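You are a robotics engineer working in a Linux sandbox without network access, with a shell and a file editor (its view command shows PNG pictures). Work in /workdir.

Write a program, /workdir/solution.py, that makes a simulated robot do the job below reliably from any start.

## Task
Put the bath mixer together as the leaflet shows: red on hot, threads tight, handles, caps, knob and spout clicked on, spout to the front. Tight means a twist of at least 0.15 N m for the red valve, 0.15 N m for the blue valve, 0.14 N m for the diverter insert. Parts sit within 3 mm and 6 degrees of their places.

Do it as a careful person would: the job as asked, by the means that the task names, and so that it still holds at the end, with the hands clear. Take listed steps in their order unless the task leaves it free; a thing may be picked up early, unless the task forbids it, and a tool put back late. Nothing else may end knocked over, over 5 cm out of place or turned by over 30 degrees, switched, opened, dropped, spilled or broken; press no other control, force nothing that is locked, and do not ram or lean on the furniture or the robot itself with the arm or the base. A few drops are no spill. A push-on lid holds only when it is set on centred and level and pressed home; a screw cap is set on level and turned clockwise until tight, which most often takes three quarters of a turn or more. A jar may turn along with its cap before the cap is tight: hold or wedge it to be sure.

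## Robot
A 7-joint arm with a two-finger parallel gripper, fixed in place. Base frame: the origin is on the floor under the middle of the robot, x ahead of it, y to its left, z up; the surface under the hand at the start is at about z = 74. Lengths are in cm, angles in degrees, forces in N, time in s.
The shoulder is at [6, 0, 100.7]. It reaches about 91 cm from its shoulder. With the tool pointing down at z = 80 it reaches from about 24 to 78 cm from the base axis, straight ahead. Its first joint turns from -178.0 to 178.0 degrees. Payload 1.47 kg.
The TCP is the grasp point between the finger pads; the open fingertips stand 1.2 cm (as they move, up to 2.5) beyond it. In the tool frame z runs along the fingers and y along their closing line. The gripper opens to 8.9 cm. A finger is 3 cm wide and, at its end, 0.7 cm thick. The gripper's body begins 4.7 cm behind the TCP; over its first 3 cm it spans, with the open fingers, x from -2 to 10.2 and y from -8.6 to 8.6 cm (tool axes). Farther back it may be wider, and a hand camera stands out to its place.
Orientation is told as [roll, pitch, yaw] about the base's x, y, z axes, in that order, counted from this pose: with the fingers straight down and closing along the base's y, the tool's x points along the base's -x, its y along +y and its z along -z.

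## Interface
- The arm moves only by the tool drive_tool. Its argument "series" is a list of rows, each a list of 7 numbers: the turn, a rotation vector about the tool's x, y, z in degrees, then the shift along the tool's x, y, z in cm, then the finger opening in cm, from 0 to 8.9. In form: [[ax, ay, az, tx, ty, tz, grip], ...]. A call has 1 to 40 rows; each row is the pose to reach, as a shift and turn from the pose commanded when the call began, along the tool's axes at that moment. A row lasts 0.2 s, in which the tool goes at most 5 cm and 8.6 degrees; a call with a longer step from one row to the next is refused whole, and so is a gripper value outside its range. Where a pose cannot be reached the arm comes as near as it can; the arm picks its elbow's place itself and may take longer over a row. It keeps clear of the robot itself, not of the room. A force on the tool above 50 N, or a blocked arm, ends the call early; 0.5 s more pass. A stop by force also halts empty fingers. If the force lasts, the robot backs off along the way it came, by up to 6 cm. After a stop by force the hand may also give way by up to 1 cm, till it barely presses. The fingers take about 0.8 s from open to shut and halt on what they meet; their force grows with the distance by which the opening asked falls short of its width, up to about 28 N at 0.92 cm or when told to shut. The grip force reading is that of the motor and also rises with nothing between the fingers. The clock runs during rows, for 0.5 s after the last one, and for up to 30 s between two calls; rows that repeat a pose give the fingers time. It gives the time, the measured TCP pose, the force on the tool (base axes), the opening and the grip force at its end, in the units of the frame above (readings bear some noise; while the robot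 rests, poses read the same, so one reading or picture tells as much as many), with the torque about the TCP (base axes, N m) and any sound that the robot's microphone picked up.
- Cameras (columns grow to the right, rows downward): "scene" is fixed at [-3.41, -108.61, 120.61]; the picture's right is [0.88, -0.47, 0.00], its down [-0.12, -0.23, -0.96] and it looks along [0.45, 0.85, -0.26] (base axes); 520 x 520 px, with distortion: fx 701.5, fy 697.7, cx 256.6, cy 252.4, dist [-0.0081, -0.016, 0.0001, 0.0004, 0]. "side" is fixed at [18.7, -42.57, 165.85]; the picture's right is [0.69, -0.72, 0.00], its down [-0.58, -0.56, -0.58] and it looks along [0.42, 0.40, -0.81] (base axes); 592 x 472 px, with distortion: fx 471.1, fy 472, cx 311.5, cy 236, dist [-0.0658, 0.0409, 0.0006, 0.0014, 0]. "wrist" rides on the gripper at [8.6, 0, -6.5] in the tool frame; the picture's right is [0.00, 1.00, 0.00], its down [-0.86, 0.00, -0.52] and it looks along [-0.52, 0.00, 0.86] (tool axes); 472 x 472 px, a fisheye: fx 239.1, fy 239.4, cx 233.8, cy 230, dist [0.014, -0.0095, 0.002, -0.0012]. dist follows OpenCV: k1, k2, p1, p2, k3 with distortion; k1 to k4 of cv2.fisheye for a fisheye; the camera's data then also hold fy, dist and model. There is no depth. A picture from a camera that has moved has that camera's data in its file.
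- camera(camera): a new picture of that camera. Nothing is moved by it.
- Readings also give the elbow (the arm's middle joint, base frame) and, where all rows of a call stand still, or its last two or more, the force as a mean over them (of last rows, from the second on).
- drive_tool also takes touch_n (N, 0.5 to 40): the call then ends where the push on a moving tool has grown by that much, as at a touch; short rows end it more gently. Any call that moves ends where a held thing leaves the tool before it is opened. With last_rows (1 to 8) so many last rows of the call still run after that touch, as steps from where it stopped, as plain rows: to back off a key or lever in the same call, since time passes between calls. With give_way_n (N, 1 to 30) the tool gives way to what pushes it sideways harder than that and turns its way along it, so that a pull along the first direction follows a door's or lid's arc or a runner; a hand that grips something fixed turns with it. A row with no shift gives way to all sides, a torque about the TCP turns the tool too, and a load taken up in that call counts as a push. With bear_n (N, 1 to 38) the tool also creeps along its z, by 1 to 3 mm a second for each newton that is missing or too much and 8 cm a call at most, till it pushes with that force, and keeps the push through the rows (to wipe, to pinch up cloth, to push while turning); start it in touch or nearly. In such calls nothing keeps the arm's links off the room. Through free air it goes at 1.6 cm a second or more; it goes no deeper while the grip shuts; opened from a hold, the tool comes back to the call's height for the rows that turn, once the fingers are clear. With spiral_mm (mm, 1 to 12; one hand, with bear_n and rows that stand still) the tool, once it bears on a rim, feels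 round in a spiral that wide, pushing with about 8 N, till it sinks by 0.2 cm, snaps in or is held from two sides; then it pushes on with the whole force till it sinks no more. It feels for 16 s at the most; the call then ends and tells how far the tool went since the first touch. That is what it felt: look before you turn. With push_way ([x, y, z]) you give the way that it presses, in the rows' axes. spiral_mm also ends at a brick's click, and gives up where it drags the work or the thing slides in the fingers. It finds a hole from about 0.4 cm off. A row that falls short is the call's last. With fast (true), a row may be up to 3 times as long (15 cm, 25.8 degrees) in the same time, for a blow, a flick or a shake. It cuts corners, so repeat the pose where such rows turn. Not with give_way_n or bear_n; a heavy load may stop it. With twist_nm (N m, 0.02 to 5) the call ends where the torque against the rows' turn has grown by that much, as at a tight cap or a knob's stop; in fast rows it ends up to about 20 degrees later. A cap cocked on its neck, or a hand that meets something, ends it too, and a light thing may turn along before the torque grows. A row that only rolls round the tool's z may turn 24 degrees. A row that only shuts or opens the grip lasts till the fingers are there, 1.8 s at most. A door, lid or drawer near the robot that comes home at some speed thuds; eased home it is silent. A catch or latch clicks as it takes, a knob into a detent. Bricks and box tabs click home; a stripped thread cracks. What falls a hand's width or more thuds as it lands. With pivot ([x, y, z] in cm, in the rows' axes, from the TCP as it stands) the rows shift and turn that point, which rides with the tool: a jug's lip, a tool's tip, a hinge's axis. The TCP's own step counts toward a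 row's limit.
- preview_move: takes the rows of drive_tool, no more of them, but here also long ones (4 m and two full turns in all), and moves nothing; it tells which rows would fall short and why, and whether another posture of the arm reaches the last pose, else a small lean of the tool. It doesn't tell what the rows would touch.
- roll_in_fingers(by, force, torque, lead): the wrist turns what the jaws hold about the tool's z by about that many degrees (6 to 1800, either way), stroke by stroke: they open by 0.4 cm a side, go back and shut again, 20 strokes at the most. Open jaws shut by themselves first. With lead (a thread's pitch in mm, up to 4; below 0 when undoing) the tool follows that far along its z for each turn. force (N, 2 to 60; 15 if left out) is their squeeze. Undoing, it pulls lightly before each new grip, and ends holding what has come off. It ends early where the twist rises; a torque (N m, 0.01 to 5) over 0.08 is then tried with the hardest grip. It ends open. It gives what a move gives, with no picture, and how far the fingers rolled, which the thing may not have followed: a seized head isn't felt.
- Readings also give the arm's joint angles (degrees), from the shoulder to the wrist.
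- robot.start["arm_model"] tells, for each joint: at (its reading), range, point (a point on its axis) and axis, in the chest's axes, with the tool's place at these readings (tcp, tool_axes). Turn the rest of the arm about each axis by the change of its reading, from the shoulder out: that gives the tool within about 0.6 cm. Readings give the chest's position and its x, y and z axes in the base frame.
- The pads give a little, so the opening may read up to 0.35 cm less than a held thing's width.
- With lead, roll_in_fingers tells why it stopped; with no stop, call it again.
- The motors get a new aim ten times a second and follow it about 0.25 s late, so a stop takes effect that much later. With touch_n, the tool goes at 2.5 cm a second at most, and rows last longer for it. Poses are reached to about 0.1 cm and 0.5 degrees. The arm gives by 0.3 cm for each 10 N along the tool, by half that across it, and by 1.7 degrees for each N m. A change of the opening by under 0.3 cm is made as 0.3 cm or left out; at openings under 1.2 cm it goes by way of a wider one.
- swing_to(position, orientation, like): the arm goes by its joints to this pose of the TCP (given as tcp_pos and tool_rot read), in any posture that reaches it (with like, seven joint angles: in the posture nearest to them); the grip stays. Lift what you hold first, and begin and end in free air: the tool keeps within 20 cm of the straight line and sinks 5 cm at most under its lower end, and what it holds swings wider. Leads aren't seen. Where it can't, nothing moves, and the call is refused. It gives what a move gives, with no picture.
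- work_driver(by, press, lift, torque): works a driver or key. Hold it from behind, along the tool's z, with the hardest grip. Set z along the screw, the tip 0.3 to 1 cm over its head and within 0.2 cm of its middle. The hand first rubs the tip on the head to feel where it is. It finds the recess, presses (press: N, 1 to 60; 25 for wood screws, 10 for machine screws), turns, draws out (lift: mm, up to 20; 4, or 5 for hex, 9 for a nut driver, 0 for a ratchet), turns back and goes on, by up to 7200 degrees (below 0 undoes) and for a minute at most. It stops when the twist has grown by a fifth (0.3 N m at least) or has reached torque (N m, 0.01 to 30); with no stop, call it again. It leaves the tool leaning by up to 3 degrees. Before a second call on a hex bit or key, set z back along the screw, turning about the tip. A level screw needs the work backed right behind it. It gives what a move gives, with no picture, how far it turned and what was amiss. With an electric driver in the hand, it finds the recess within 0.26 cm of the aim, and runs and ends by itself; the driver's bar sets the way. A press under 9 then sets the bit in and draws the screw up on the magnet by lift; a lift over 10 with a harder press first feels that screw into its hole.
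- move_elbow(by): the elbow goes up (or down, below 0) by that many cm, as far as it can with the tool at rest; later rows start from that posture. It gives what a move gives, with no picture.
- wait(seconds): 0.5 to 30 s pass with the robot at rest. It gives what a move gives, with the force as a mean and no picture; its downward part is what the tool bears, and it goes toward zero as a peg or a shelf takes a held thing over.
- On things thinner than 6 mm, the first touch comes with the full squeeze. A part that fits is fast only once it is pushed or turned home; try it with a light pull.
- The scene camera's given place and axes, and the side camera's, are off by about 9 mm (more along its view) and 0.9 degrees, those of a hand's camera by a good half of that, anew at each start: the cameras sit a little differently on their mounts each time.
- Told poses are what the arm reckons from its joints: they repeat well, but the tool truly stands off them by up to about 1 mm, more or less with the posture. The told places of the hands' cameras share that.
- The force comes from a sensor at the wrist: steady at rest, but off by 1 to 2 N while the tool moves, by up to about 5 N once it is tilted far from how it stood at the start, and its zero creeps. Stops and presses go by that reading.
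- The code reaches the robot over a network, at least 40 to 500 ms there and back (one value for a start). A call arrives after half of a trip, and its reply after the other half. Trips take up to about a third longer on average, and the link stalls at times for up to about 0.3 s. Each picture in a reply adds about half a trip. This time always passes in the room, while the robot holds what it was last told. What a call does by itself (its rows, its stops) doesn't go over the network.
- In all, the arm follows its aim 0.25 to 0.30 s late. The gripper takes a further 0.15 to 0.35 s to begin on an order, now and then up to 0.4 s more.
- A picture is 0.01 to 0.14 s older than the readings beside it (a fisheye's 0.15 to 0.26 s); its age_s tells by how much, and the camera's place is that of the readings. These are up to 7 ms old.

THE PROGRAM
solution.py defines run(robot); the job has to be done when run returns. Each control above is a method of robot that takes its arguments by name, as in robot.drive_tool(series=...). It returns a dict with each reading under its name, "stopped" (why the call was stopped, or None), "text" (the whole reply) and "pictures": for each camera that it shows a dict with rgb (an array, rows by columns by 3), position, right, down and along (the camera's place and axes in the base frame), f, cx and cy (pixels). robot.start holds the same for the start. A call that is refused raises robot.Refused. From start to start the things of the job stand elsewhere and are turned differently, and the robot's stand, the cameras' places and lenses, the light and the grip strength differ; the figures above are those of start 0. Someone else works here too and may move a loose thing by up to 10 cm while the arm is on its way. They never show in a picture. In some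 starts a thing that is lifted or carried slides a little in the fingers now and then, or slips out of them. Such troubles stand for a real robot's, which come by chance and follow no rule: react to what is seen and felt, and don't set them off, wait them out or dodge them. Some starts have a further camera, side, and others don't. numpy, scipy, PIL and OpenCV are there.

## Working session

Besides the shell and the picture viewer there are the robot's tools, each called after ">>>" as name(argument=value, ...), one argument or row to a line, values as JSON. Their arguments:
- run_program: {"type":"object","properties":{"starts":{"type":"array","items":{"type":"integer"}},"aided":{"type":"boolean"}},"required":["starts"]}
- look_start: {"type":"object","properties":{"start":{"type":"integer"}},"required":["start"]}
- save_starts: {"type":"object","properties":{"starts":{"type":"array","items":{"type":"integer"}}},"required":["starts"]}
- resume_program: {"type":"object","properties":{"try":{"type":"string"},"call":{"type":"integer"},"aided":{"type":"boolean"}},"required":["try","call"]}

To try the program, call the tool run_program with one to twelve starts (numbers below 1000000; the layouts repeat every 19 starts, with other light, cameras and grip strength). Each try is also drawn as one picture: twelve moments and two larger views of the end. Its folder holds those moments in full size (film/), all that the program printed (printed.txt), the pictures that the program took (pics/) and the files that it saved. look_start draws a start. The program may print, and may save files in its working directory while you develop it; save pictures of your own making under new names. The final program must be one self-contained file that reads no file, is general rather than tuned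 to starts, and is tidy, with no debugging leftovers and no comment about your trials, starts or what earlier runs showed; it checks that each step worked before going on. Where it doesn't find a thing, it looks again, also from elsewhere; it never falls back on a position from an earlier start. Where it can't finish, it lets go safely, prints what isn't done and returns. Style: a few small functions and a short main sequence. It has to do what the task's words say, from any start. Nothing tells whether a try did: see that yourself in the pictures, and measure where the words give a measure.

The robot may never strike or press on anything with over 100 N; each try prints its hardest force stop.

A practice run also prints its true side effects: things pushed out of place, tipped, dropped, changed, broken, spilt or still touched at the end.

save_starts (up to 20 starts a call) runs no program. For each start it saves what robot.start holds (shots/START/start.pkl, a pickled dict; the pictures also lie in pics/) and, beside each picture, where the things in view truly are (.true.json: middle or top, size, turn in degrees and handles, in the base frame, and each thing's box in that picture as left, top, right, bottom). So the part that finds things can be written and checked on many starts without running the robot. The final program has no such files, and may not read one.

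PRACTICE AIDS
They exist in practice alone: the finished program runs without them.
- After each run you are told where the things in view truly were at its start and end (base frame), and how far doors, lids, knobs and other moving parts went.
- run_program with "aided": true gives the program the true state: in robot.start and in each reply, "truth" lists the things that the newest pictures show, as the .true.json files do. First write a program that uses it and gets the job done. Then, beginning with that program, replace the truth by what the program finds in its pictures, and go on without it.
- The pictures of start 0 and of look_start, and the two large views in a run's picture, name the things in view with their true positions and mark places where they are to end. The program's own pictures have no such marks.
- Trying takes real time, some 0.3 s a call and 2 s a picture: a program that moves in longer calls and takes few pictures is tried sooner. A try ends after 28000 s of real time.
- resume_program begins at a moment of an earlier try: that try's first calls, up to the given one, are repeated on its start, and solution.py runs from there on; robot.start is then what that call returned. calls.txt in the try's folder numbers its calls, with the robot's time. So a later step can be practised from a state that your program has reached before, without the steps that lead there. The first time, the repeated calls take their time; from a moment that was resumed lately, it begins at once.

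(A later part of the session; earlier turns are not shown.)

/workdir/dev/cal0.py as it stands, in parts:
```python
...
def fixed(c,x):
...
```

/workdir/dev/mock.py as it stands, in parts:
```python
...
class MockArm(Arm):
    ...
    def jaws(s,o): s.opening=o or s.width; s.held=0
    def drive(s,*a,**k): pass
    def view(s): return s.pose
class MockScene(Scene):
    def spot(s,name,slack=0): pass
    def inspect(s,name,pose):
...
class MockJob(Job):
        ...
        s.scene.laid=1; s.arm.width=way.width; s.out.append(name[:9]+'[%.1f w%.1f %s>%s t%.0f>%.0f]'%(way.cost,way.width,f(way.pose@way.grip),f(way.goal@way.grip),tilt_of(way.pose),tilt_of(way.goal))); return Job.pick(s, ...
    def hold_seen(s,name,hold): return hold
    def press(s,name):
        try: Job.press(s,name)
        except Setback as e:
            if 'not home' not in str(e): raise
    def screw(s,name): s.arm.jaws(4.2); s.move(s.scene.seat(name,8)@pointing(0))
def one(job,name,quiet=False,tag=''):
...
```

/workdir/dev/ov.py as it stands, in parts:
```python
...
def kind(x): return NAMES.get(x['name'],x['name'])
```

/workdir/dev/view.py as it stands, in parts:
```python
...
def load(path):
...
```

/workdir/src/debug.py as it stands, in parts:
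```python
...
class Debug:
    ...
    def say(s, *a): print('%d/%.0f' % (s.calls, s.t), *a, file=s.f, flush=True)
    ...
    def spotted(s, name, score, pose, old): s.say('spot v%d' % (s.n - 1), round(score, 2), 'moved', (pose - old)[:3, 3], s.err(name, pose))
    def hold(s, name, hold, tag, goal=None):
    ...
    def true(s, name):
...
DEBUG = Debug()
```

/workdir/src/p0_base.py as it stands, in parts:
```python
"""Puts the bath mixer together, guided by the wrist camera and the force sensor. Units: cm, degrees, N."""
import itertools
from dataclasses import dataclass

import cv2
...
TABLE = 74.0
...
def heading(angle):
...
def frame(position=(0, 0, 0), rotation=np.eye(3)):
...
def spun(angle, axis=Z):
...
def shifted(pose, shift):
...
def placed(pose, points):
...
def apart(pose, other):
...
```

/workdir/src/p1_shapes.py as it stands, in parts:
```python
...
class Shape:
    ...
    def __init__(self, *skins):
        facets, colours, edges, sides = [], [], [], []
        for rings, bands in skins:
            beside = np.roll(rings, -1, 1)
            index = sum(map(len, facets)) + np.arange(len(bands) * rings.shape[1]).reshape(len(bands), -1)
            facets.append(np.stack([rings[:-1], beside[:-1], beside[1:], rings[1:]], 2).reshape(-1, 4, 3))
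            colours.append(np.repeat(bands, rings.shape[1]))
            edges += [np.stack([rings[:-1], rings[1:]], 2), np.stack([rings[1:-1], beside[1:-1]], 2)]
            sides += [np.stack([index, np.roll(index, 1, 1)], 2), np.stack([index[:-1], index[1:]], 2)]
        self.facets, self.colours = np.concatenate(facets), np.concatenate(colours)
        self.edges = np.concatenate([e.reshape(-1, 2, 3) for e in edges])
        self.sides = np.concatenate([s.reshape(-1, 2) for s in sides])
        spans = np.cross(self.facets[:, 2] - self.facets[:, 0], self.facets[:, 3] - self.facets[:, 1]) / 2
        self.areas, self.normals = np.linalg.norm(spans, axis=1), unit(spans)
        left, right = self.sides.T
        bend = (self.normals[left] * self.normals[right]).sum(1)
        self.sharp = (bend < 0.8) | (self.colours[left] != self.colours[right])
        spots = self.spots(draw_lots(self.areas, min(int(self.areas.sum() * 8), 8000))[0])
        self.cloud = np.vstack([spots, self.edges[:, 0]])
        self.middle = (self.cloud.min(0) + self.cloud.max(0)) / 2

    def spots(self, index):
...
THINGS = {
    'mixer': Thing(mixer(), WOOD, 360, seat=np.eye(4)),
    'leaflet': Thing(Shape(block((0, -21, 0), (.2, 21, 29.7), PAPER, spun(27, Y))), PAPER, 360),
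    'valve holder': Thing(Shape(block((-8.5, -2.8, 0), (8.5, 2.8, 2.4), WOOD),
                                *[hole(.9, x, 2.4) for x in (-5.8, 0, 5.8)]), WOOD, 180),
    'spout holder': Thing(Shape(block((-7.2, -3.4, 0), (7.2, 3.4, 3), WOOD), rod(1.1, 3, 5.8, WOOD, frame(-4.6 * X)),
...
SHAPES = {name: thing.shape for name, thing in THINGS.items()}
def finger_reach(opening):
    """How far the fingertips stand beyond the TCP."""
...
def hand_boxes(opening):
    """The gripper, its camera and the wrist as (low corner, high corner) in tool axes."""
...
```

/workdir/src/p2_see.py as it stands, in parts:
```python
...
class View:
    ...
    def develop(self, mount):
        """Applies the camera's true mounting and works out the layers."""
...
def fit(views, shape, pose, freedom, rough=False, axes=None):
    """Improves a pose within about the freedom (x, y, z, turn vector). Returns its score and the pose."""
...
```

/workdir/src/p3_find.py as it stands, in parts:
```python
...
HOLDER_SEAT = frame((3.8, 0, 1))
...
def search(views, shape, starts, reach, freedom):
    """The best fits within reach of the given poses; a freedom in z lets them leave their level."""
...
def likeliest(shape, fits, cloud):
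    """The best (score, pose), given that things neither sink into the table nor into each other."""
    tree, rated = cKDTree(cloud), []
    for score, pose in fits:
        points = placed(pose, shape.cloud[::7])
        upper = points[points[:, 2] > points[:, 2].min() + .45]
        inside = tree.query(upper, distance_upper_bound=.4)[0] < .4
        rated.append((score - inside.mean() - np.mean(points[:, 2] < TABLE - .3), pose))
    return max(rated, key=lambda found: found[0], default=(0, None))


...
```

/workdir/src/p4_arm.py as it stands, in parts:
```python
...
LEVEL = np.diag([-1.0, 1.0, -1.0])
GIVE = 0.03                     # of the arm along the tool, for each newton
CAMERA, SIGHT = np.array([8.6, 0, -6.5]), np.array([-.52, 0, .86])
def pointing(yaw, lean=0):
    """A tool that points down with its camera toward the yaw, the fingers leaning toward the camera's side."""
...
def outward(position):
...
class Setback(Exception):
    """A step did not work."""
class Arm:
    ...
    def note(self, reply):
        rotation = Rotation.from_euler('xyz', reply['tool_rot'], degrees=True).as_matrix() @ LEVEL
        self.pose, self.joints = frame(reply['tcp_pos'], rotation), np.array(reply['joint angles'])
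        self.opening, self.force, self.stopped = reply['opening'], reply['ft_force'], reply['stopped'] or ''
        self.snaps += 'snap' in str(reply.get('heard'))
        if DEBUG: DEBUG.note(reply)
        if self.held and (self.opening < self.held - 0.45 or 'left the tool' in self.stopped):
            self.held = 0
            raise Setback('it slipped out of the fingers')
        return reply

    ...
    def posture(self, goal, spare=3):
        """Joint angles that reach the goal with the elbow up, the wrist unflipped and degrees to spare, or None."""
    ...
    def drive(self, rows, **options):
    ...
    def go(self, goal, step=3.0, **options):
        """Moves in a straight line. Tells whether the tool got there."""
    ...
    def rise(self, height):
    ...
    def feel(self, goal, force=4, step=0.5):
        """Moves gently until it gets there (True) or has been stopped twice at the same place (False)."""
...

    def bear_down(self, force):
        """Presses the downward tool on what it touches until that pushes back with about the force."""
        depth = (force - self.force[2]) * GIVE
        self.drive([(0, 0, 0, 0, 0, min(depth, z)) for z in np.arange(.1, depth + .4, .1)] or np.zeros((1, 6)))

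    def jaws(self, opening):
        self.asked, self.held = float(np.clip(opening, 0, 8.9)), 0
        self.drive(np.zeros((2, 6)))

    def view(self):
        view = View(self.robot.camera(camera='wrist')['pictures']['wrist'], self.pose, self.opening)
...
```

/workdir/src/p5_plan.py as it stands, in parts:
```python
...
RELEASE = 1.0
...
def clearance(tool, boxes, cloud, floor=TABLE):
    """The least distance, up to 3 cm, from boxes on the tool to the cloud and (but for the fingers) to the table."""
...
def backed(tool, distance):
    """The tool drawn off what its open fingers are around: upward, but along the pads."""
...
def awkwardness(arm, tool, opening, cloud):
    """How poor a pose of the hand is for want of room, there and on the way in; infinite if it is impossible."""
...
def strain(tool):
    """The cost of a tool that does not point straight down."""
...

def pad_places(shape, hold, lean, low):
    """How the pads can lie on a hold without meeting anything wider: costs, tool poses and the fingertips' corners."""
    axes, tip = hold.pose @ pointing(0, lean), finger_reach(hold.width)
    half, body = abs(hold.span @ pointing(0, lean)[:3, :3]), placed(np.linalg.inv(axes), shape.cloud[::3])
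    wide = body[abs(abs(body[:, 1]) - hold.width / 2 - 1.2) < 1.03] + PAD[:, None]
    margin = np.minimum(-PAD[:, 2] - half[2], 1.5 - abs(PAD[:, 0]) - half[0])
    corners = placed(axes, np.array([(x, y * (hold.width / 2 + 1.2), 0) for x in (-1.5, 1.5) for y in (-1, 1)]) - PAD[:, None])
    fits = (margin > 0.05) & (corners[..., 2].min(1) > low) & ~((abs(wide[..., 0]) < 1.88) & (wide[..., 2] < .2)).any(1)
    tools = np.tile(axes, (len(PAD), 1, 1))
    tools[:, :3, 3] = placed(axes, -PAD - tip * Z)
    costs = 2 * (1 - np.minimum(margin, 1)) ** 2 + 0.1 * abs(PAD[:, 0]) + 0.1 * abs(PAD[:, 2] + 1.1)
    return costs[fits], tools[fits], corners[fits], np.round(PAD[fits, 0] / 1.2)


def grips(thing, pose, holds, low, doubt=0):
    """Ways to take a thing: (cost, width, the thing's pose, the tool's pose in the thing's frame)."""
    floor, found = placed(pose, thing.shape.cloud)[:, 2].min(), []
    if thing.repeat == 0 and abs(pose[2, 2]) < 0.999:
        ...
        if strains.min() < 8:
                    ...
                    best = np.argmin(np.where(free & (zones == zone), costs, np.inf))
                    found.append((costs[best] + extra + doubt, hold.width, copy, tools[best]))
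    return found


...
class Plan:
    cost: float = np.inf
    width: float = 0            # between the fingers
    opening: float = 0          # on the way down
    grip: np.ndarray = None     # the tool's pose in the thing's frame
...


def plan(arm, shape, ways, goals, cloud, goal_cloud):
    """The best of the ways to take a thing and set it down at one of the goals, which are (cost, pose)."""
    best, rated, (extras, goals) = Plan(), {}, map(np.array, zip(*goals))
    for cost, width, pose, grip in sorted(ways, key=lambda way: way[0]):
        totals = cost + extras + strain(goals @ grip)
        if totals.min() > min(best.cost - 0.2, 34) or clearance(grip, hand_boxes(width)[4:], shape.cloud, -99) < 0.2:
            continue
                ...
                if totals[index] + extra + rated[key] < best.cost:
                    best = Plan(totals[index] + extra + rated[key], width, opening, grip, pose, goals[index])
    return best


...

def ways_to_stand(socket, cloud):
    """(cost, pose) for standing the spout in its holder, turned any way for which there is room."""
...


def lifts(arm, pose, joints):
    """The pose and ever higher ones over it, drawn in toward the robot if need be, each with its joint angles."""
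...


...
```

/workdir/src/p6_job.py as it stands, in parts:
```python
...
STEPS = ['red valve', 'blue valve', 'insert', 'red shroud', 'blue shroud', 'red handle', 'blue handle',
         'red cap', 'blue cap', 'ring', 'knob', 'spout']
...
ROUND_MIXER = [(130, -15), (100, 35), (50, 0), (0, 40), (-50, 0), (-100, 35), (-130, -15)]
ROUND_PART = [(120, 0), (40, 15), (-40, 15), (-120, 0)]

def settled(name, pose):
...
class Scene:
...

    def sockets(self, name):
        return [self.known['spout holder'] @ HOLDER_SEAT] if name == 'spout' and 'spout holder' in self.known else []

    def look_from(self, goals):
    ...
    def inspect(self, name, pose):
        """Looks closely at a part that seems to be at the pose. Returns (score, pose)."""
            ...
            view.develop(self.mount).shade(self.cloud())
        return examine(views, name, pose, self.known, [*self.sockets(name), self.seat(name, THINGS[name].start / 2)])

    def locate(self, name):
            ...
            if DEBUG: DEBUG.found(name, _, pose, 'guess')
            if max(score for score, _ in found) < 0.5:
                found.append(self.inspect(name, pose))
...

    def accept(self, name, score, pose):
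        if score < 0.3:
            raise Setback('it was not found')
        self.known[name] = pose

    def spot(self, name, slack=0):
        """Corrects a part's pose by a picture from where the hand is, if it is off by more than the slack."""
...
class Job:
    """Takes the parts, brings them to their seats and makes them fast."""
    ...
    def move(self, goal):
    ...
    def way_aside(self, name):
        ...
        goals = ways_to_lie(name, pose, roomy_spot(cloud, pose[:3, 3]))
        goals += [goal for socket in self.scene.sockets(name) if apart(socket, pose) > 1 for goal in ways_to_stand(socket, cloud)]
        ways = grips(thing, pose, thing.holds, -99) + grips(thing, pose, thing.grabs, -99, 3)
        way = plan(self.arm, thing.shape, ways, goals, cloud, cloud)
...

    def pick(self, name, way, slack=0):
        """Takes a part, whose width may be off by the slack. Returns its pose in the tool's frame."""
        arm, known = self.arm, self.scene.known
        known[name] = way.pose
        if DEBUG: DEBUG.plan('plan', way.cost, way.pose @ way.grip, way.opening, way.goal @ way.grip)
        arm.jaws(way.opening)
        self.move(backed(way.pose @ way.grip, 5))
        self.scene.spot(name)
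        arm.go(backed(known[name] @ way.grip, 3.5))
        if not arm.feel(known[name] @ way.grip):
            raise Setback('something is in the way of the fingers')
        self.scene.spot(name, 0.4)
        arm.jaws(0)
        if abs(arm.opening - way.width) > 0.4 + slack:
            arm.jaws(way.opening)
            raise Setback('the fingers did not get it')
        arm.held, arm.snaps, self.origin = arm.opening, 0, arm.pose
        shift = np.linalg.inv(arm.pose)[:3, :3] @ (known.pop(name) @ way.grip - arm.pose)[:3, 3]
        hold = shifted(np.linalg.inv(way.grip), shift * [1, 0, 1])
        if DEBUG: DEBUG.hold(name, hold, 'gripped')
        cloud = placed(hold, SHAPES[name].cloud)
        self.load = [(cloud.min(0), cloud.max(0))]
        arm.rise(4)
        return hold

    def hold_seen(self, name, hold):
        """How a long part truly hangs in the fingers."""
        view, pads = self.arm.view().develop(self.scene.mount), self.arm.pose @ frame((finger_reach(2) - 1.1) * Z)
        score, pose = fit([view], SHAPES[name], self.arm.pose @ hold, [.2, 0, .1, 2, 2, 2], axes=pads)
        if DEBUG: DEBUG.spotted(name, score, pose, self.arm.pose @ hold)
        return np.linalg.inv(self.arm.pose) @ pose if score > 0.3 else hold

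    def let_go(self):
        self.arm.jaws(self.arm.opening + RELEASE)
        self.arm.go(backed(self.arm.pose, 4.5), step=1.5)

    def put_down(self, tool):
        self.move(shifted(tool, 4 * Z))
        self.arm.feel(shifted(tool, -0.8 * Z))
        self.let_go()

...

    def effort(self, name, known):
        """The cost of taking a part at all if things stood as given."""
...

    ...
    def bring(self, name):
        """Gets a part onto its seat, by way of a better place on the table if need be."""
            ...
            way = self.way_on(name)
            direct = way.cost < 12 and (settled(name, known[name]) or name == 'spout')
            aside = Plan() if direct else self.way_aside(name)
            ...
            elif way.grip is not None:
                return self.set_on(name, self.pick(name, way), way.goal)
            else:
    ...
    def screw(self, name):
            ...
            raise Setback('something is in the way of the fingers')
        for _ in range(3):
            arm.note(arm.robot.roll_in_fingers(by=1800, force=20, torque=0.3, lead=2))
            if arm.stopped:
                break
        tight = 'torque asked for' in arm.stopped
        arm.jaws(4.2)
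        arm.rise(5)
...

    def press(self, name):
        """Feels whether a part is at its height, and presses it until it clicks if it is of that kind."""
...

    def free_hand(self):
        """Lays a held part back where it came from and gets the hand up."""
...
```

```bash
cd /workdir/src; python3 - <<'E'
import re
def sub(f,a,b,n=1):
    s=open(f).read(); assert a in s,(f,a); open(f,'w').write(s.replace(a,b))
sub('p0_base.py',"import itertools\n","import itertools\nimport re\n")
sub('p1_shapes.py',"""        self.middle = (self.cloud.min(0) + self.cloud.max(0)) / 2
""","""        self.middle, self.balance = (self.cloud.min(0) + self.cloud.max(0)) / 2, spots.mean(0)
""")
sub('p3_find.py','''    """The best (score, pose), given that things neither sink into the table nor into each other."""''','''    """The best (score, pose), given that things tend to lie low but sink neither into the table nor into each other."""''')
sub('p3_find.py',"""        upper = points[points[:, 2] > points[:, 2].min() + .45]
        inside = tree.query(upper, distance_upper_bound=.4)[0] < .4
        rated.append((score - inside.mean() - np.mean(points[:, 2] < TABLE - .3), pose))""","""        lowest = points[:, 2].min()
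        inside = tree.query(points[points[:, 2] > lowest + .45], distance_upper_bound=.4)[0] < .4
        aloft = np.interp(lowest - TABLE, [1, 2.2, 3.2, 4], [0, .1, .15, .35])
        rated.append((score - inside.mean() - aloft - np.mean(points[:, 2] < TABLE - .3), pose))""")
s=open('p4_arm.py').read()
a=s.index("    def bear_down"); b=s.index("    def jaws")
s=s[:a]+'''    def bear_down(self, force):
        """Presses on what the tool touches until that clicks or pushes back with the force, yielding to side loads."""
        for _ in range(25):
            if self.snaps or self.force[2] > force - 1:
                break
            depth = min(0.3, (force - self.force[2]) * GIVE)
            shift = self.force * (X + Y) * 0.03 - depth * (Z + 0.25 * heading(outward(self.pose[:3, 3])))
            self.drive(np.outer([.33, .66, 1, 1, 1], np.r_[0, 0, 0, shift @ self.pose[:3, :3]]))

'''+s[b:]
s=s.replace("GIVE = 0.03                     # of the arm along the tool, for each newton","GIVE = 0.075                    # of the arm along the tool, for each newton")
s=s.replace("reply['opening'], reply['ft_force'],","reply['opening'], np.array(reply['ft_force']),")
open('p4_arm.py','w').write(s)

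s=open('p5_plan.py').read()
a=s.index("def ways_to_stand"); b=s.index("def lifts")
s=s[:a]+s[b:]
s=s.replace("(cost, width, the thing's pose","(cost, hold, the thing's pose").replace("doubt, hold.width, copy","doubt, hold, copy")
s=s.replace("    width: float = 0            # between the fingers\n","    hold: Hold = None\n")
s=s.replace('''def pad_places(''','''def sag(shape, hold, pose):
    """The cost of a hold in which a thing's weight would turn it between the pads."""
    lever = pose[..., 2, :3] @ np.cross(shape.balance - hold.pose[:3, 3], hold.pose[:3, 1])
    return (lever * shape.areas.sum() / 200) ** 4


def pad_places(''')
s=s.replace("""    for cost, width, pose, grip in sorted(ways, key=lambda way: way[0]):
        totals = cost + extras + strain(goals @ grip)
""","""    for cost, hold, pose, grip in sorted(ways, key=lambda way: way[0]):
        width, totals = hold.width, cost + extras + strain(goals @ grip) + sag(shape, hold, goals) + sag(shape, hold, pose)
""")
s=s.replace("rated[key], width, opening, grip","rated[key], hold, opening, grip")
open('p5_plan.py','w').write(s)

s=open('p6_job.py').read()
s=s.replace('''    def sockets(self, name):
        return [self.known['spout holder'] @ HOLDER_SEAT] if name == 'spout' and 'spout holder' in self.known else []
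''','''    def fixtures(self, name):
        holder = [self.known['spout holder'] @ HOLDER_SEAT] if name == 'spout' and 'spout holder' in self.known else []
        return holder + [self.seat(name, THINGS[name].start / 2)]
''')
s=s.replace("[*self.sockets(name), self.seat(name, THINGS[name].start / 2)])","self.fixtures(name))")
s=s.replace("""        goals += [goal for socket in self.scene.sockets(name) if apart(socket, pose) > 1 for goal in ways_to_stand(socket, cloud)]
""","")
s=s.replace("for score, _ in found) < 0.5:","for score, _ in found) < 0.6:").replace("        if score < 0.3:\n            raise Setback('it was not found')","        if score < 0.35:\n            raise Setback('it was not found')")
a=s.index("    def pick(self"); b=s.index("    def effort")
s=s[:a]+'''    def pick(self, name, way, slack=0):
        """Takes a part, whose width may be off by the slack. Returns its pose in the tool's frame."""
        arm, known = self.arm, self.scene.known
        known[name] = way.pose
        if DEBUG: DEBUG.plan('plan', way.cost, way.pose @ way.grip, way.opening, way.goal @ way.grip)
        arm.jaws(way.opening)
        self.move(backed(way.pose @ way.grip, 5))
        self.scene.spot(name)
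        arm.go(backed(known[name] @ way.grip, 3.5))
        if not arm.feel(known[name] @ way.grip):
            raise Setback('something is in the way of the fingers')
        self.scene.spot(name, 0.4)
        arm.jaws(0)
        if abs(arm.opening - way.hold.width) > 0.4 + slack:
            arm.jaws(way.opening)
            raise Setback('the fingers did not get it')
        arm.held, arm.snaps, self.origin = arm.opening, 0, arm.pose
        shift = np.linalg.inv(arm.pose)[:3, :3] @ (known.pop(name) @ way.grip - arm.pose)[:3, 3]
        carried = shifted(np.linalg.inv(way.grip), shift * [1, 0, 1])
        if DEBUG: DEBUG.hold(name, carried, 'gripped')
        cloud = placed(carried, SHAPES[name].cloud)
        self.load = [(cloud.min(0), cloud.max(0))]
        arm.rise(4)
        return carried

    def seen_in_hand(self, name, carried, hold):
        """How a tube truly hangs in the fingers."""
        view, pose = self.arm.view().develop(self.scene.mount), self.arm.pose @ carried
        score, pose = fit([view], SHAPES[name], pose, [.15, 0, .3, 0, 3, 3], axes=pose @ hold.pose)
        if DEBUG: DEBUG.spotted(name, score, pose, self.arm.pose @ carried)
        if score < 0.25:
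            raise Setback('it has turned in the fingers')
        return np.linalg.inv(self.arm.pose) @ pose

    def let_go(self):
        self.arm.jaws(self.arm.opening + RELEASE)
        self.arm.go(backed(self.arm.pose, 4.5), step=1.5)

    def put_down(self, tool):
        self.move(shifted(tool, 4 * Z))
        self.arm.feel(shifted(tool, -0.8 * Z))
        self.let_go()

    def set_on(self, name, way):
        """Takes a part, fits it into its seat and lets go."""
        arm, thing, carried = self.arm, THINGS[name], self.pick(name, way)
        depth = thing.entry - thing.start
        over = shifted(way.goal, (depth + 1.5) * Z)
        self.move(over @ np.linalg.inv(carried))
        if DEBUG: DEBUG.hold(name, carried, 'above')
        if name == 'spout':
            carried = self.seen_in_hand(name, carried, way.hold)
            arm.go(over @ np.linalg.inv(carried))
        tool = way.goal @ np.linalg.inv(carried)
        missed = arm.feel(shifted(tool, -0.9 * Z))
        if DEBUG: DEBUG.hold(name, carried, 'touched', way.goal)
        if arm.pose[2, 3] > tool[2, 3] + np.clip(depth / 2, 0.25, 0.7):
            arm.drive(np.zeros((3, 6)), bear_n=12, spiral_mm=4, push_way=(-arm.pose[2, :3]).tolist())
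            missed = arm.feel(shifted(arm.pose, -1.5 * Z))
            if DEBUG: DEBUG.hold(name, carried, 'spiralled', way.goal)
        if missed or arm.pose[2, 3] > tool[2, 3] + 0.85:
            raise Setback('it would not go on')
        self.let_go()
        self.scene.known[name] = way.goal

    def lay_aside(self, name, way):
        if way.grip is None:
            raise Setback('the hand cannot get at it')
        self.put_down(way.goal @ np.linalg.inv(self.pick(name, way, way.hold.width / 6)))
        self.scene.accept(name, *self.scene.inspect(name, way.goal))

'''+s[b:]
s=s.replace("return self.set_on(name, self.pick(name, way), way.goal)","return self.set_on(name, way)")
s=s.replace("direct = way.cost < 12 and (settled(name, known[name]) or name == 'spout')","direct = way.cost < 26 if name == 'spout' else way.cost < 12 and settled(name, known[name])")
s=s.replace("""        for _ in range(3):
            arm.note(arm.robot.roll_in_fingers(by=1800, force=20, torque=0.3, lead=2))
            if arm.stopped:
                break
        tight = 'torque asked for' in arm.stopped
""","""        for _ in range(4):
            arm.note(arm.robot.roll_in_fingers(by=1800, force=20, torque=0.3, lead=2))
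            twist = re.search(r'about (\\d+\\.\\d+) N m', arm.stopped)
            tight = 'torque asked for' in arm.stopped or (twist and float(twist[1]) > 0.2)
            if tight:
                break
""")
a=s.index("    def press(self"); b=s.index("    def free_hand")
s=s[:a]+'''    def square(self, name):
        """Turns a part on its seat to the way it should face, by shutting the fingers on it."""
        arm, thing, cloud, seat = self.arm, THINGS[name], self.scene.cloud(name), self.scene.seat(name, THINGS[name].start)
        around = cloud[np.linalg.norm((cloud - seat[:3, 3])[:, :2], axis=1) > 2.8]
        way = plan(arm, thing.shape, grips(thing, seat, thing.holds, thing.low), [(0, seat)], around, around)
        if way.grip is not None:
            arm.jaws(way.opening)
            self.move(backed(way.pose @ way.grip, 4))
            if arm.feel(way.pose @ way.grip):
                arm.jaws(0)
                if DEBUG: DEBUG.say('square', arm.opening, arm.force, DEBUG.last['torque'])
            self.let_go()

    def press(self, name):
        """Feels whether a part is at its height, and presses it until it clicks if it is of that kind."""
        arm, thing, cloud = self.arm, THINGS[name], self.scene.cloud(name)
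        top = np.array([-2.5 * (name == 'spout'), 0, thing.shape.cloud[:, 2].max() + finger_reach(thing.rim)])
        tools = [frame(placed(self.scene.seat(name), top)) @ pointing(yaw) for yaw in (0, 90, -90, 45, -45)]
        around = cloud[np.linalg.norm((cloud - tools[0][:3, 3])[:, :2], axis=1) > 2.8]
        costs = [awkwardness(arm, tool, thing.rim, around) for tool in tools]
        arm.jaws(thing.rim)
        for index in np.argsort(costs)[:np.clip(np.isfinite(costs).sum(), 1, 3)]:
            tool = tools[index]
            self.move(shifted(tool, 2.5 * Z))
            if not arm.feel(shifted(tool, -0.9 * Z)):
                if DEBUG: DEBUG.say('top', round(arm.pose[2, 3] - tool[2, 3], 2), arm.snaps)
                arm.bear_down(PRESS[thing.joint])
                if DEBUG: DEBUG.say('press', arm.force, round(arm.pose[2, 3] - tool[2, 3], 2), arm.snaps)
            height = arm.pose[2, 3] - tool[2, 3]
            arm.rise(5.5)
            if DEBUG: DEBUG.true(name)
            if not -0.7 < height < 0.35:
                break
            if arm.snaps or thing.joint != 'click':
                return
        raise Setback('it is not home')

    def fit_part(self, name):
        self.bring(name)
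        if THINGS[name].joint == 'thread':
            self.screw(name)
        if THINGS[name].repeat:
            self.square(name)
        self.press(name)
        self.scene.known[name] = self.scene.seat(name)
        self.scene.fixed.append(name)

'''+s[b:]
s=s.replace("ROUND_PART = [","PRESS = {'thread': 0, 'loose': 6, 'click': 47}\nROUND_PART = [")
open('p6_job.py','w').write(s)
E
cd ../dev; sed -i 's/way\.width/way.hold.width/g; s/def hold_seen(s,name,hold): return hold/def seen_in_hand(s,name,c,hold): return c/' mock.py
python3 - <<'E'
s=open('mock.py').read()
s=s.replace("    def drive(s,*a,**k): pass","    def drive(s,*a,**k): pass\n    def bear_down(s,f): pass\n    def feel(s,goal,**k):\n        down=sys._getframe(1).f_code.co_name in('set_on','press'); s.go(shifted(goal,.9*Z*down)); s.snaps=1; return not down")
s=s.replace("""    def press(s,name):
        try: Job.press(s,name)
        except Setback as e:
            if 'not home' not in str(e): raise
""","")
open('mock.py','w').write(s)
E
export OMP_NUM_THREADS=1 OPENBLAS_NUM_THREADS=1; (timeout 500 python3 mock.py q 4 9 12 >/tmp/b.txt 2>&1 & timeout 500 python3 odd.py 2 14 spout >/tmp/a.txt 2>&1; wait); cat /tmp/a.txt /tmp/b.txt | sed -E 's/[a-z]+ ?[a-z]*\[/ [/g' | cut -c1-230
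```

```text
   L15 [52. -1.] t95 d1.9 spout 13 [20.7 w2.0 y58 l0 r5>y-135 l0 r5 t95>95]  [20.8 w2.0 y45 l-0 r-5>y45 l-0 r-5 t95>95]  [20.8 w2.0 y45 l-0 r-5>y45 l-0 r-5 t95>95]  [20.8 w2.0 y45 l-0 r-5>y45 l-0 r-5 t95>95]  [20.8 w2.0 y45 l-0 r-
   L15 [ 61. -24.] t95 d0.6 spout 11 [23.6 w2.0 y98 l2 r0>y-45 l2 r0 t95>95]  [20.8 w2.0 y45 l-0 r-5>y45 l-0 r-5 t95>95]  [20.8 w2.0 y45 l-0 r-5>y45 l-0 r-5 t95>95]  [20.8 w2.0 y45 l-0 r-5>y45 l-0 r-5 t95>95]  [20.8 w2.0 y45 l-0 r
   L9 [49. -6.] t95 d3.3 spout 11 [20.7 w2.0 y-78 l0 r-5>y120 l0 r-5 t95>95]  [20.8 w2.0 y120 l0 r-5>y120 l0 r-5 t95>95]  [20.8 w2.0 y120 l0 r-5>y120 l0 r-5 t95>95]  [20.8 w2.0 y120 l0 r-5>y120 l0 r-5 t95>95]  [20.8 w2.0 y120 l0 r
   L14 [ 52. -16.] t95 d3.9 spout 10 [20.7 w2.0 y-68 l0 r-5>y60 l0 r-5 t95>95]  [20.8 w2.0 y60 l0 r-5>y60 l0 r-5 t95>95]  [20.8 w2.0 y-120 l-0 r5>y-120 l-0 r5 t95>95]  [20.9 w2.0 y60 l0 r-5>y45 l0 r-5 t95>95]  [20.8 w2.0 y45 l0 r-
   L16 [ 68. -22.] t95 d5.0 spout 10 [20.7 w2.0 y-10 l-0 r-5>y60 l-0 r-5 t95>95]  [20.8 w2.0 y-120 l0 r5>y-120 l0 r5 t95>95]  [20.8 w2.0 y-120 l0 r5>y-120 l0 r5 t95>95]  [20.8 w2.0 y-120 l0 r5>y-120 l0 r5 t95>95]  [20.8 w2.0 y-120
   L12 [52. -2.] t95 d1.1 spout 11 [20.7 w2.0 y54 l0 r5>y-135 l0 r5 t95>95]  [20.8 w2.0 y-135 l0 r5>y-135 l0 r5 t95>95]  [20.8 w2.0 y-135 l0 r5>y-135 l0 r5 t95>95]  [20.8 w2.0 y-135 l0 r5>y-135 l0 r5 t95>95]  [20.8 w2.0 y-135 l0 r
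   L16 [49. 13.] t95 d2.1 spout 11 [21.3 w2.0 y-157 l0 r5>y-45 l0 r5 t95>95]  [20.8 w2.0 y-45 l0 r5>y-45 l0 r5 t95>95]  [20.8 w2.0 y135 l-0 r-5>y135 l-0 r-5 t95>95]  [20.9 w2.0 y-45 l0 r5>y-30 l0 r5 t95>95]  [20.8 w2.0 y-30 l0 r5>
   L10 [ 68. -26.] t95 d3.2 spout 11 [22.4 w2.0 y-110 l-0 r-10>y-135 l-0 r-10 t95>95]  [20.9 w2.0 y-135 l-0 r5>y-135 l-0 r5 t95>95]  [20.7 w2.0 y-135 l-0 r5>y-150 l-0 r5 t95>95]  [20.8 w2.0 y-150 l-0 r5>y-150 l-0 r5 t95>95]  [20.8
   L16 [43. 15.] t95 d8.0 spout 10 [20.8 w2.0 y-45 l0 r-5>y120 l0 r-5 t95>95]  [20.9 w2.0 y120 l0 r-5>y120 l0 r-5 t95>95]  [20.9 w2.0 y120 l0 r-5>y120 l0 r-5 t95>95]  [20.9 w2.0 y120 l0 r-5>y120 l0 r-5 t95>95]  [20.9 w2.0 y120 l0 
   L14 [51.  6.] t95 d0.5 spout 12 [26.1 w2.0 y-171 l-17 r0>y165 l-17 r0 t95>95]  [20.8 w2.0 y-105 l-0 r5>y-120 l-0 r5 t95>95]  [20.8 w2.0 y-120 l-0 r5>y-120 l-0 r5 t95>95]  [20.9 w2.0 y60 l0 r-5>y45 l0 r-5 t95>95]  [20.8 w2.0 y45
   L11 [50. -5.] t95 d0.7 spout 12 [23.2 w2.0 y34 l2 r0>y30 l2 r0 t95>95]  [20.9 w2.0 y120 l-0 r-5>y120 l-0 r-5 t95>95]  [20.8 w2.0 y120 l-0 r-5>y135 l-0 r-5 t95>95]  [20.8 w2.0 y135 l-0 r-5>y135 l-0 r-5 t95>95]  [20.9 w2.0 y-45 l
   L15 [50. -5.] t95 d1.6 spout 12 [24.8 w2.0 y166 l-2 r-0>y-165 l-2 r-0 t95>95]  [20.7 w2.0 y105 l-0 r-5>y135 l-0 r-5 t95>95]  [20.8 w2.0 y135 l-0 r-5>y135 l-0 r-5 t95>95]  [20.9 w2.0 y-45 l0 r5>y-30 l0 r5 t95>95]  [20.8 w2.0 y-3
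   L16 [49.  6.] t95 d2.0 spout 11 [21.0 w2.0 y133 l0 r-5>y60 l0 r-5 t95>95]  [20.9 w2.0 y60 l0 r-5>y45 l0 r-5 t95>95]  [20.8 w2.0 y45 l0 r-5>y45 l0 r-5 t95>95]  [20.8 w2.0 y-135 l-0 r5>y-135 l-0 r5 t95>95]  [20.9 w2.0 y45 l0 r-5>
   L8 [ 57. -16.] t95 d0.6 spout 11 [20.6 w2.0 y-47 l0 r-5>y105 l0 r-5 t95>95]  [20.8 w2.0 y-75 l-0 r5>y-75 l-0 r5 t95>95]  [20.8 w2.0 y-75 l-0 r5>y-75 l-0 r5 t95>95]  [20.8 w2.0 y-75 l-0 r5>y-75 l-0 r5 t95>95]  [20.8 w2.0 y-75 l-
4
   room 25 [29.4 w2.0 y94 l37 r12>y-46 l-19 r-15 t39>95]
    insert 9 [5.3 w2.5 y24 l25 r14>y30 l0 r0 t65>90]  [7.6 w2.5 y30 l-22 r0>y-0 l67 r0 t90>0] 
    spout 10 [20.8 w2.0 y-135 l-0 r5>y-150 l-0 r5 t95>95]  [20.8 w2.0 y30 l0 r-5>y30 l0 r-5 t95>95]  [20.8 w2.0 y-150 l-0 r5>y-150 l-0 r5 t95>95]  [20.8 w2.0 y-150 l-0 r5>y-150 l-0 r5 t95>95]  [20.8 w2.0 y-150 l-0 r5>y-150 l-0 r5 
9
      unreachable  [77.39 17.77 85.18]
12
```

```bash
cd /workdir/dev; export OMP_NUM_THREADS=1 OPENBLAS_NUM_THREADS=1; cat > t14.py <<'E'
from mock import *
for L in (0,8,16):
  W=pickle.load(open('W/W%d.pkl'%L,'rb')); job=MockJob(W); th=THINGS['spout']; arm=job.arm
  for e in STEPS[:-1]: W[e]=job.scene.seat(e)
  cloud=job.scene.cloud('spout'); seat=job.scene.seat('spout',.1); around=cloud[np.linalg.norm((cloud-seat[:3,3])[:,:2],axis=1)>2.8]
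  print('L',L,seat[:3,3])
  for side in (1,-1):
    for head in (0,15,30,45,60):
      for flip in (0,180):
        z=np.array([np.sin(np.radians(head)),side*np.cos(np.radians(head)),0]); y=Z; R=np.array([np.cross(y,z),y,z]).T
        tool=frame(placed(seat,np.array([-4.2,0,10]))-1.3*z,R)@spun(flip)
        gap=min(clearance(backed(tool,r),hand_boxes(3),around) for r in (0,2,5))
        j=arm.posture(tool,-60)
        if flip==0 or 1: print(' side',side,'head',head,'flip',flip,'gap %.1f'%gap,None if j is None else j.round(), end=' |' if flip==0 else '\n')
E
python3 t14.py | cut -c1-200
```

```text
L 0 [62.   -0.97 81.1 ]
 side 1 head 0 flip 0 gap 0.0 [-30.  47.   0.  90.  67. 110. 129.] | side 1 head 0 flip 180 gap 0.0 [-30.  47.   0.  90.  67. 110. -51.]
 side 1 head 15 flip 0 gap 0.7 [-31.  37.   0. 108.  77.  99. 124.] | side 1 head 15 flip 180 gap 0.2 [-31.  37.   0. 108.  77.  99. -56.]
 side 1 head 30 flip 0 gap 2.3 [-31.  28.   0. 123.  89.  91. 119.] | side 1 head 30 flip 180 gap 0.9 [-31.  28.   0. 123.  89.  91. -61.]
 side 1 head 45 flip 0 gap 3.0 [-29.  20.   0. 136. 105.  84. 113.] | side 1 head 45 flip 180 gap 2.5 [-29.  20.   0. 136. 105.  84. -67.]
 side 1 head 60 flip 0 gap 3.0 [-23.  13.   0. 147. 125.  78. 106.] | side 1 head 60 flip 180 gap 3.0 [-23.  13.   0. 147. 125.  78. -74.]
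 side -1 head 0 flip 0 gap 0.0 [ 28.  46.   0.  92. -68. 108.  52.] | side -1 head 0 flip 180 gap 0.0 [  28.   46.    0.   92.  -68.  108. -128.]
 side -1 head 15 flip 0 gap 0.2 [ 29.  36.   0. 110. -78.  98.  57.] | side -1 head 15 flip 180 gap 0.7 [  29.   36.    0.  110.  -78.   98. -123.]
 side -1 head 30 flip 0 gap 0.9 [ 29.  27.   0. 125. -91.  89.  62.] | side -1 head 30 flip 180 gap 2.3 [  29.   27.    0.  125.  -91.   89. -118.]
 side -1 head 45 flip 0 gap 2.5 [  26.   19.    0.  138. -108.   83.   68.] | side -1 head 45 flip 180 gap 3.0 [  26.   19.    0.  138. -107.   83. -112.]
 side -1 head 60 flip 0 gap 3.0 [  20.   12.    0.  148. -128.   78.   75.] | side -1 head 60 flip 180 gap 3.0 [ 22.  45.   0. 136.  52. -90.  91.]
L 8 [ 66.95 -10.9   81.1 ]
 side 1 head 0 flip 0 gap 0.0 [-36.  69.   0.  52.  70. 120. 144.] | side 1 head 0 flip 180 gap 0.0 [-36.  69.   0.  52.  70. 120. -36.]
 side 1 head 15 flip 0 gap 0.7 [-38.  52.   0.  81.  74. 106. 134.] | side 1 head 15 flip 180 gap 0.2 [-38.  52.   0.  81.  74. 106. -46.]
 side 1 head 30 flip 0 gap 2.3 [-38.  41.   0. 101.  84.  95. 128.] | side 1 head 30 flip 180 gap 0.9 [-38.  41.   0. 101.  84.  95. -52.]
 side 1 head 45 flip 0 gap 3.0 [-37.  32.   0. 117.  97.  86. 121.] | side 1 head 45 flip 180 gap 2.5 [-37.  32.   0. 117.  97.  86. -59.]
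 side 1 head 60 flip 0 gap 3.0 [-33.  24.   0. 129. 115.  78. 114.] | side 1 head 60 flip 180 gap 3.0 [-33.  24.   0. 129. 115.  78. -66.]
 side -1 head 0 flip 0 gap 0.0 [ 16.  47.   0.  90. -78. 101.  49.] | side -1 head 0 flip 180 gap 0.0 [  16.   47.    0.   90.  -78.  101. -131.]
 side -1 head 15 flip 0 gap 0.2 [ 16.  37.   0. 108. -89.  91.  55.] | side -1 head 15 flip 180 gap 0.7 [  16.   37.    0.  108.  -89.   91. -125.]
 side -1 head 30 flip 0 gap 0.9 [  14.   28.    0.  123. -104.   82.   62.] | side -1 head 30 flip 180 gap 2.3 [  14.   28.    0.  123. -104.   82. -118.]
 side -1 head 45 flip 0 gap 2.5 [   9.   21.    0.  134. -124.   76.   70.] | side -1 head 45 flip 180 gap 3.0 [ 12.  50.   0. 119.  58. -84.  80.]
 side -1 head 60 flip 0 gap 3.0 [  4.  46.   0. 131.  34. -87. -92.] | side -1 head 60 flip 180 gap 3.0 [  4.  46.   0. 131.  34. -87.  88.]
L 16 [62.14  9.12 81.1 ]
 side 1 head 0 flip 0 gap 0.0 [-20.  41.   0. 101.  74. 102. 126.] | side 1 head 0 flip 180 gap 0.0 [-20.  41.   0. 101.  74. 102. -54.]
 side 1 head 15 flip 0 gap 0.7 [-20.  31.   0. 118.  86.  93. 121.] | side 1 head 15 flip 180 gap 0.2 [-20.  31.   0. 118.  86.  93. -59.]
 side 1 head 30 flip 0 gap 2.3 [-18.  23.   0. 131. 101.  85. 115.] | side 1 head 30 flip 180 gap 0.9 [-18.  23.   0. 131. 101.  85. -65.]
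 side 1 head 45 flip 0 gap 3.0 [-13.  16.   0. 143. 120.  79. 108.] | side 1 head 45 flip 180 gap 2.5 [-13.  16.   0. 143. 120.  79. -72.]
 side 1 head 60 flip 0 gap 3.0 [ -7.  44.   0. 140. -37. -93. -92.] | side 1 head 60 flip 180 gap 3.0 [ -5.  11.   0. 151. 143.  75. -79.]
 side -1 head 0 flip 0 gap 0.0 [ 37.  56.   0.  74. -64. 117.  46.] | side -1 head 0 flip 180 gap 0.0 [  37.   56.    0.   74.  -64.  117. -134.]
 side -1 head 15 flip 0 gap 0.2 [ 39.  44.   0.  95. -71. 105.  52.] | side -1 head 15 flip 180 gap 0.7 [  39.   44.    0.   95.  -71.  105. -128.]
 side -1 head 30 flip 0 gap 0.9 [ 40.  34.   0. 112. -82.  95.  57.] | side -1 head 30 flip 180 gap 2.3 [  40.   34.    0.  112.  -82.   95. -123.]
 side -1 head 45 flip 0 gap 2.5 [ 39.  26.   0. 127. -96.  87.  63.] | side -1 head 45 flip 180 gap 3.0 [  39.   26.    0.  127.  -96.   87. -117.]
 side -1 head 60 flip 0 gap 3.0 [  35.   18.    0.  139. -113.   81.   69.] | side -1 head 60 flip 180 gap 3.0 [  35.   18.    0.  139. -113.   81. -111.]
```

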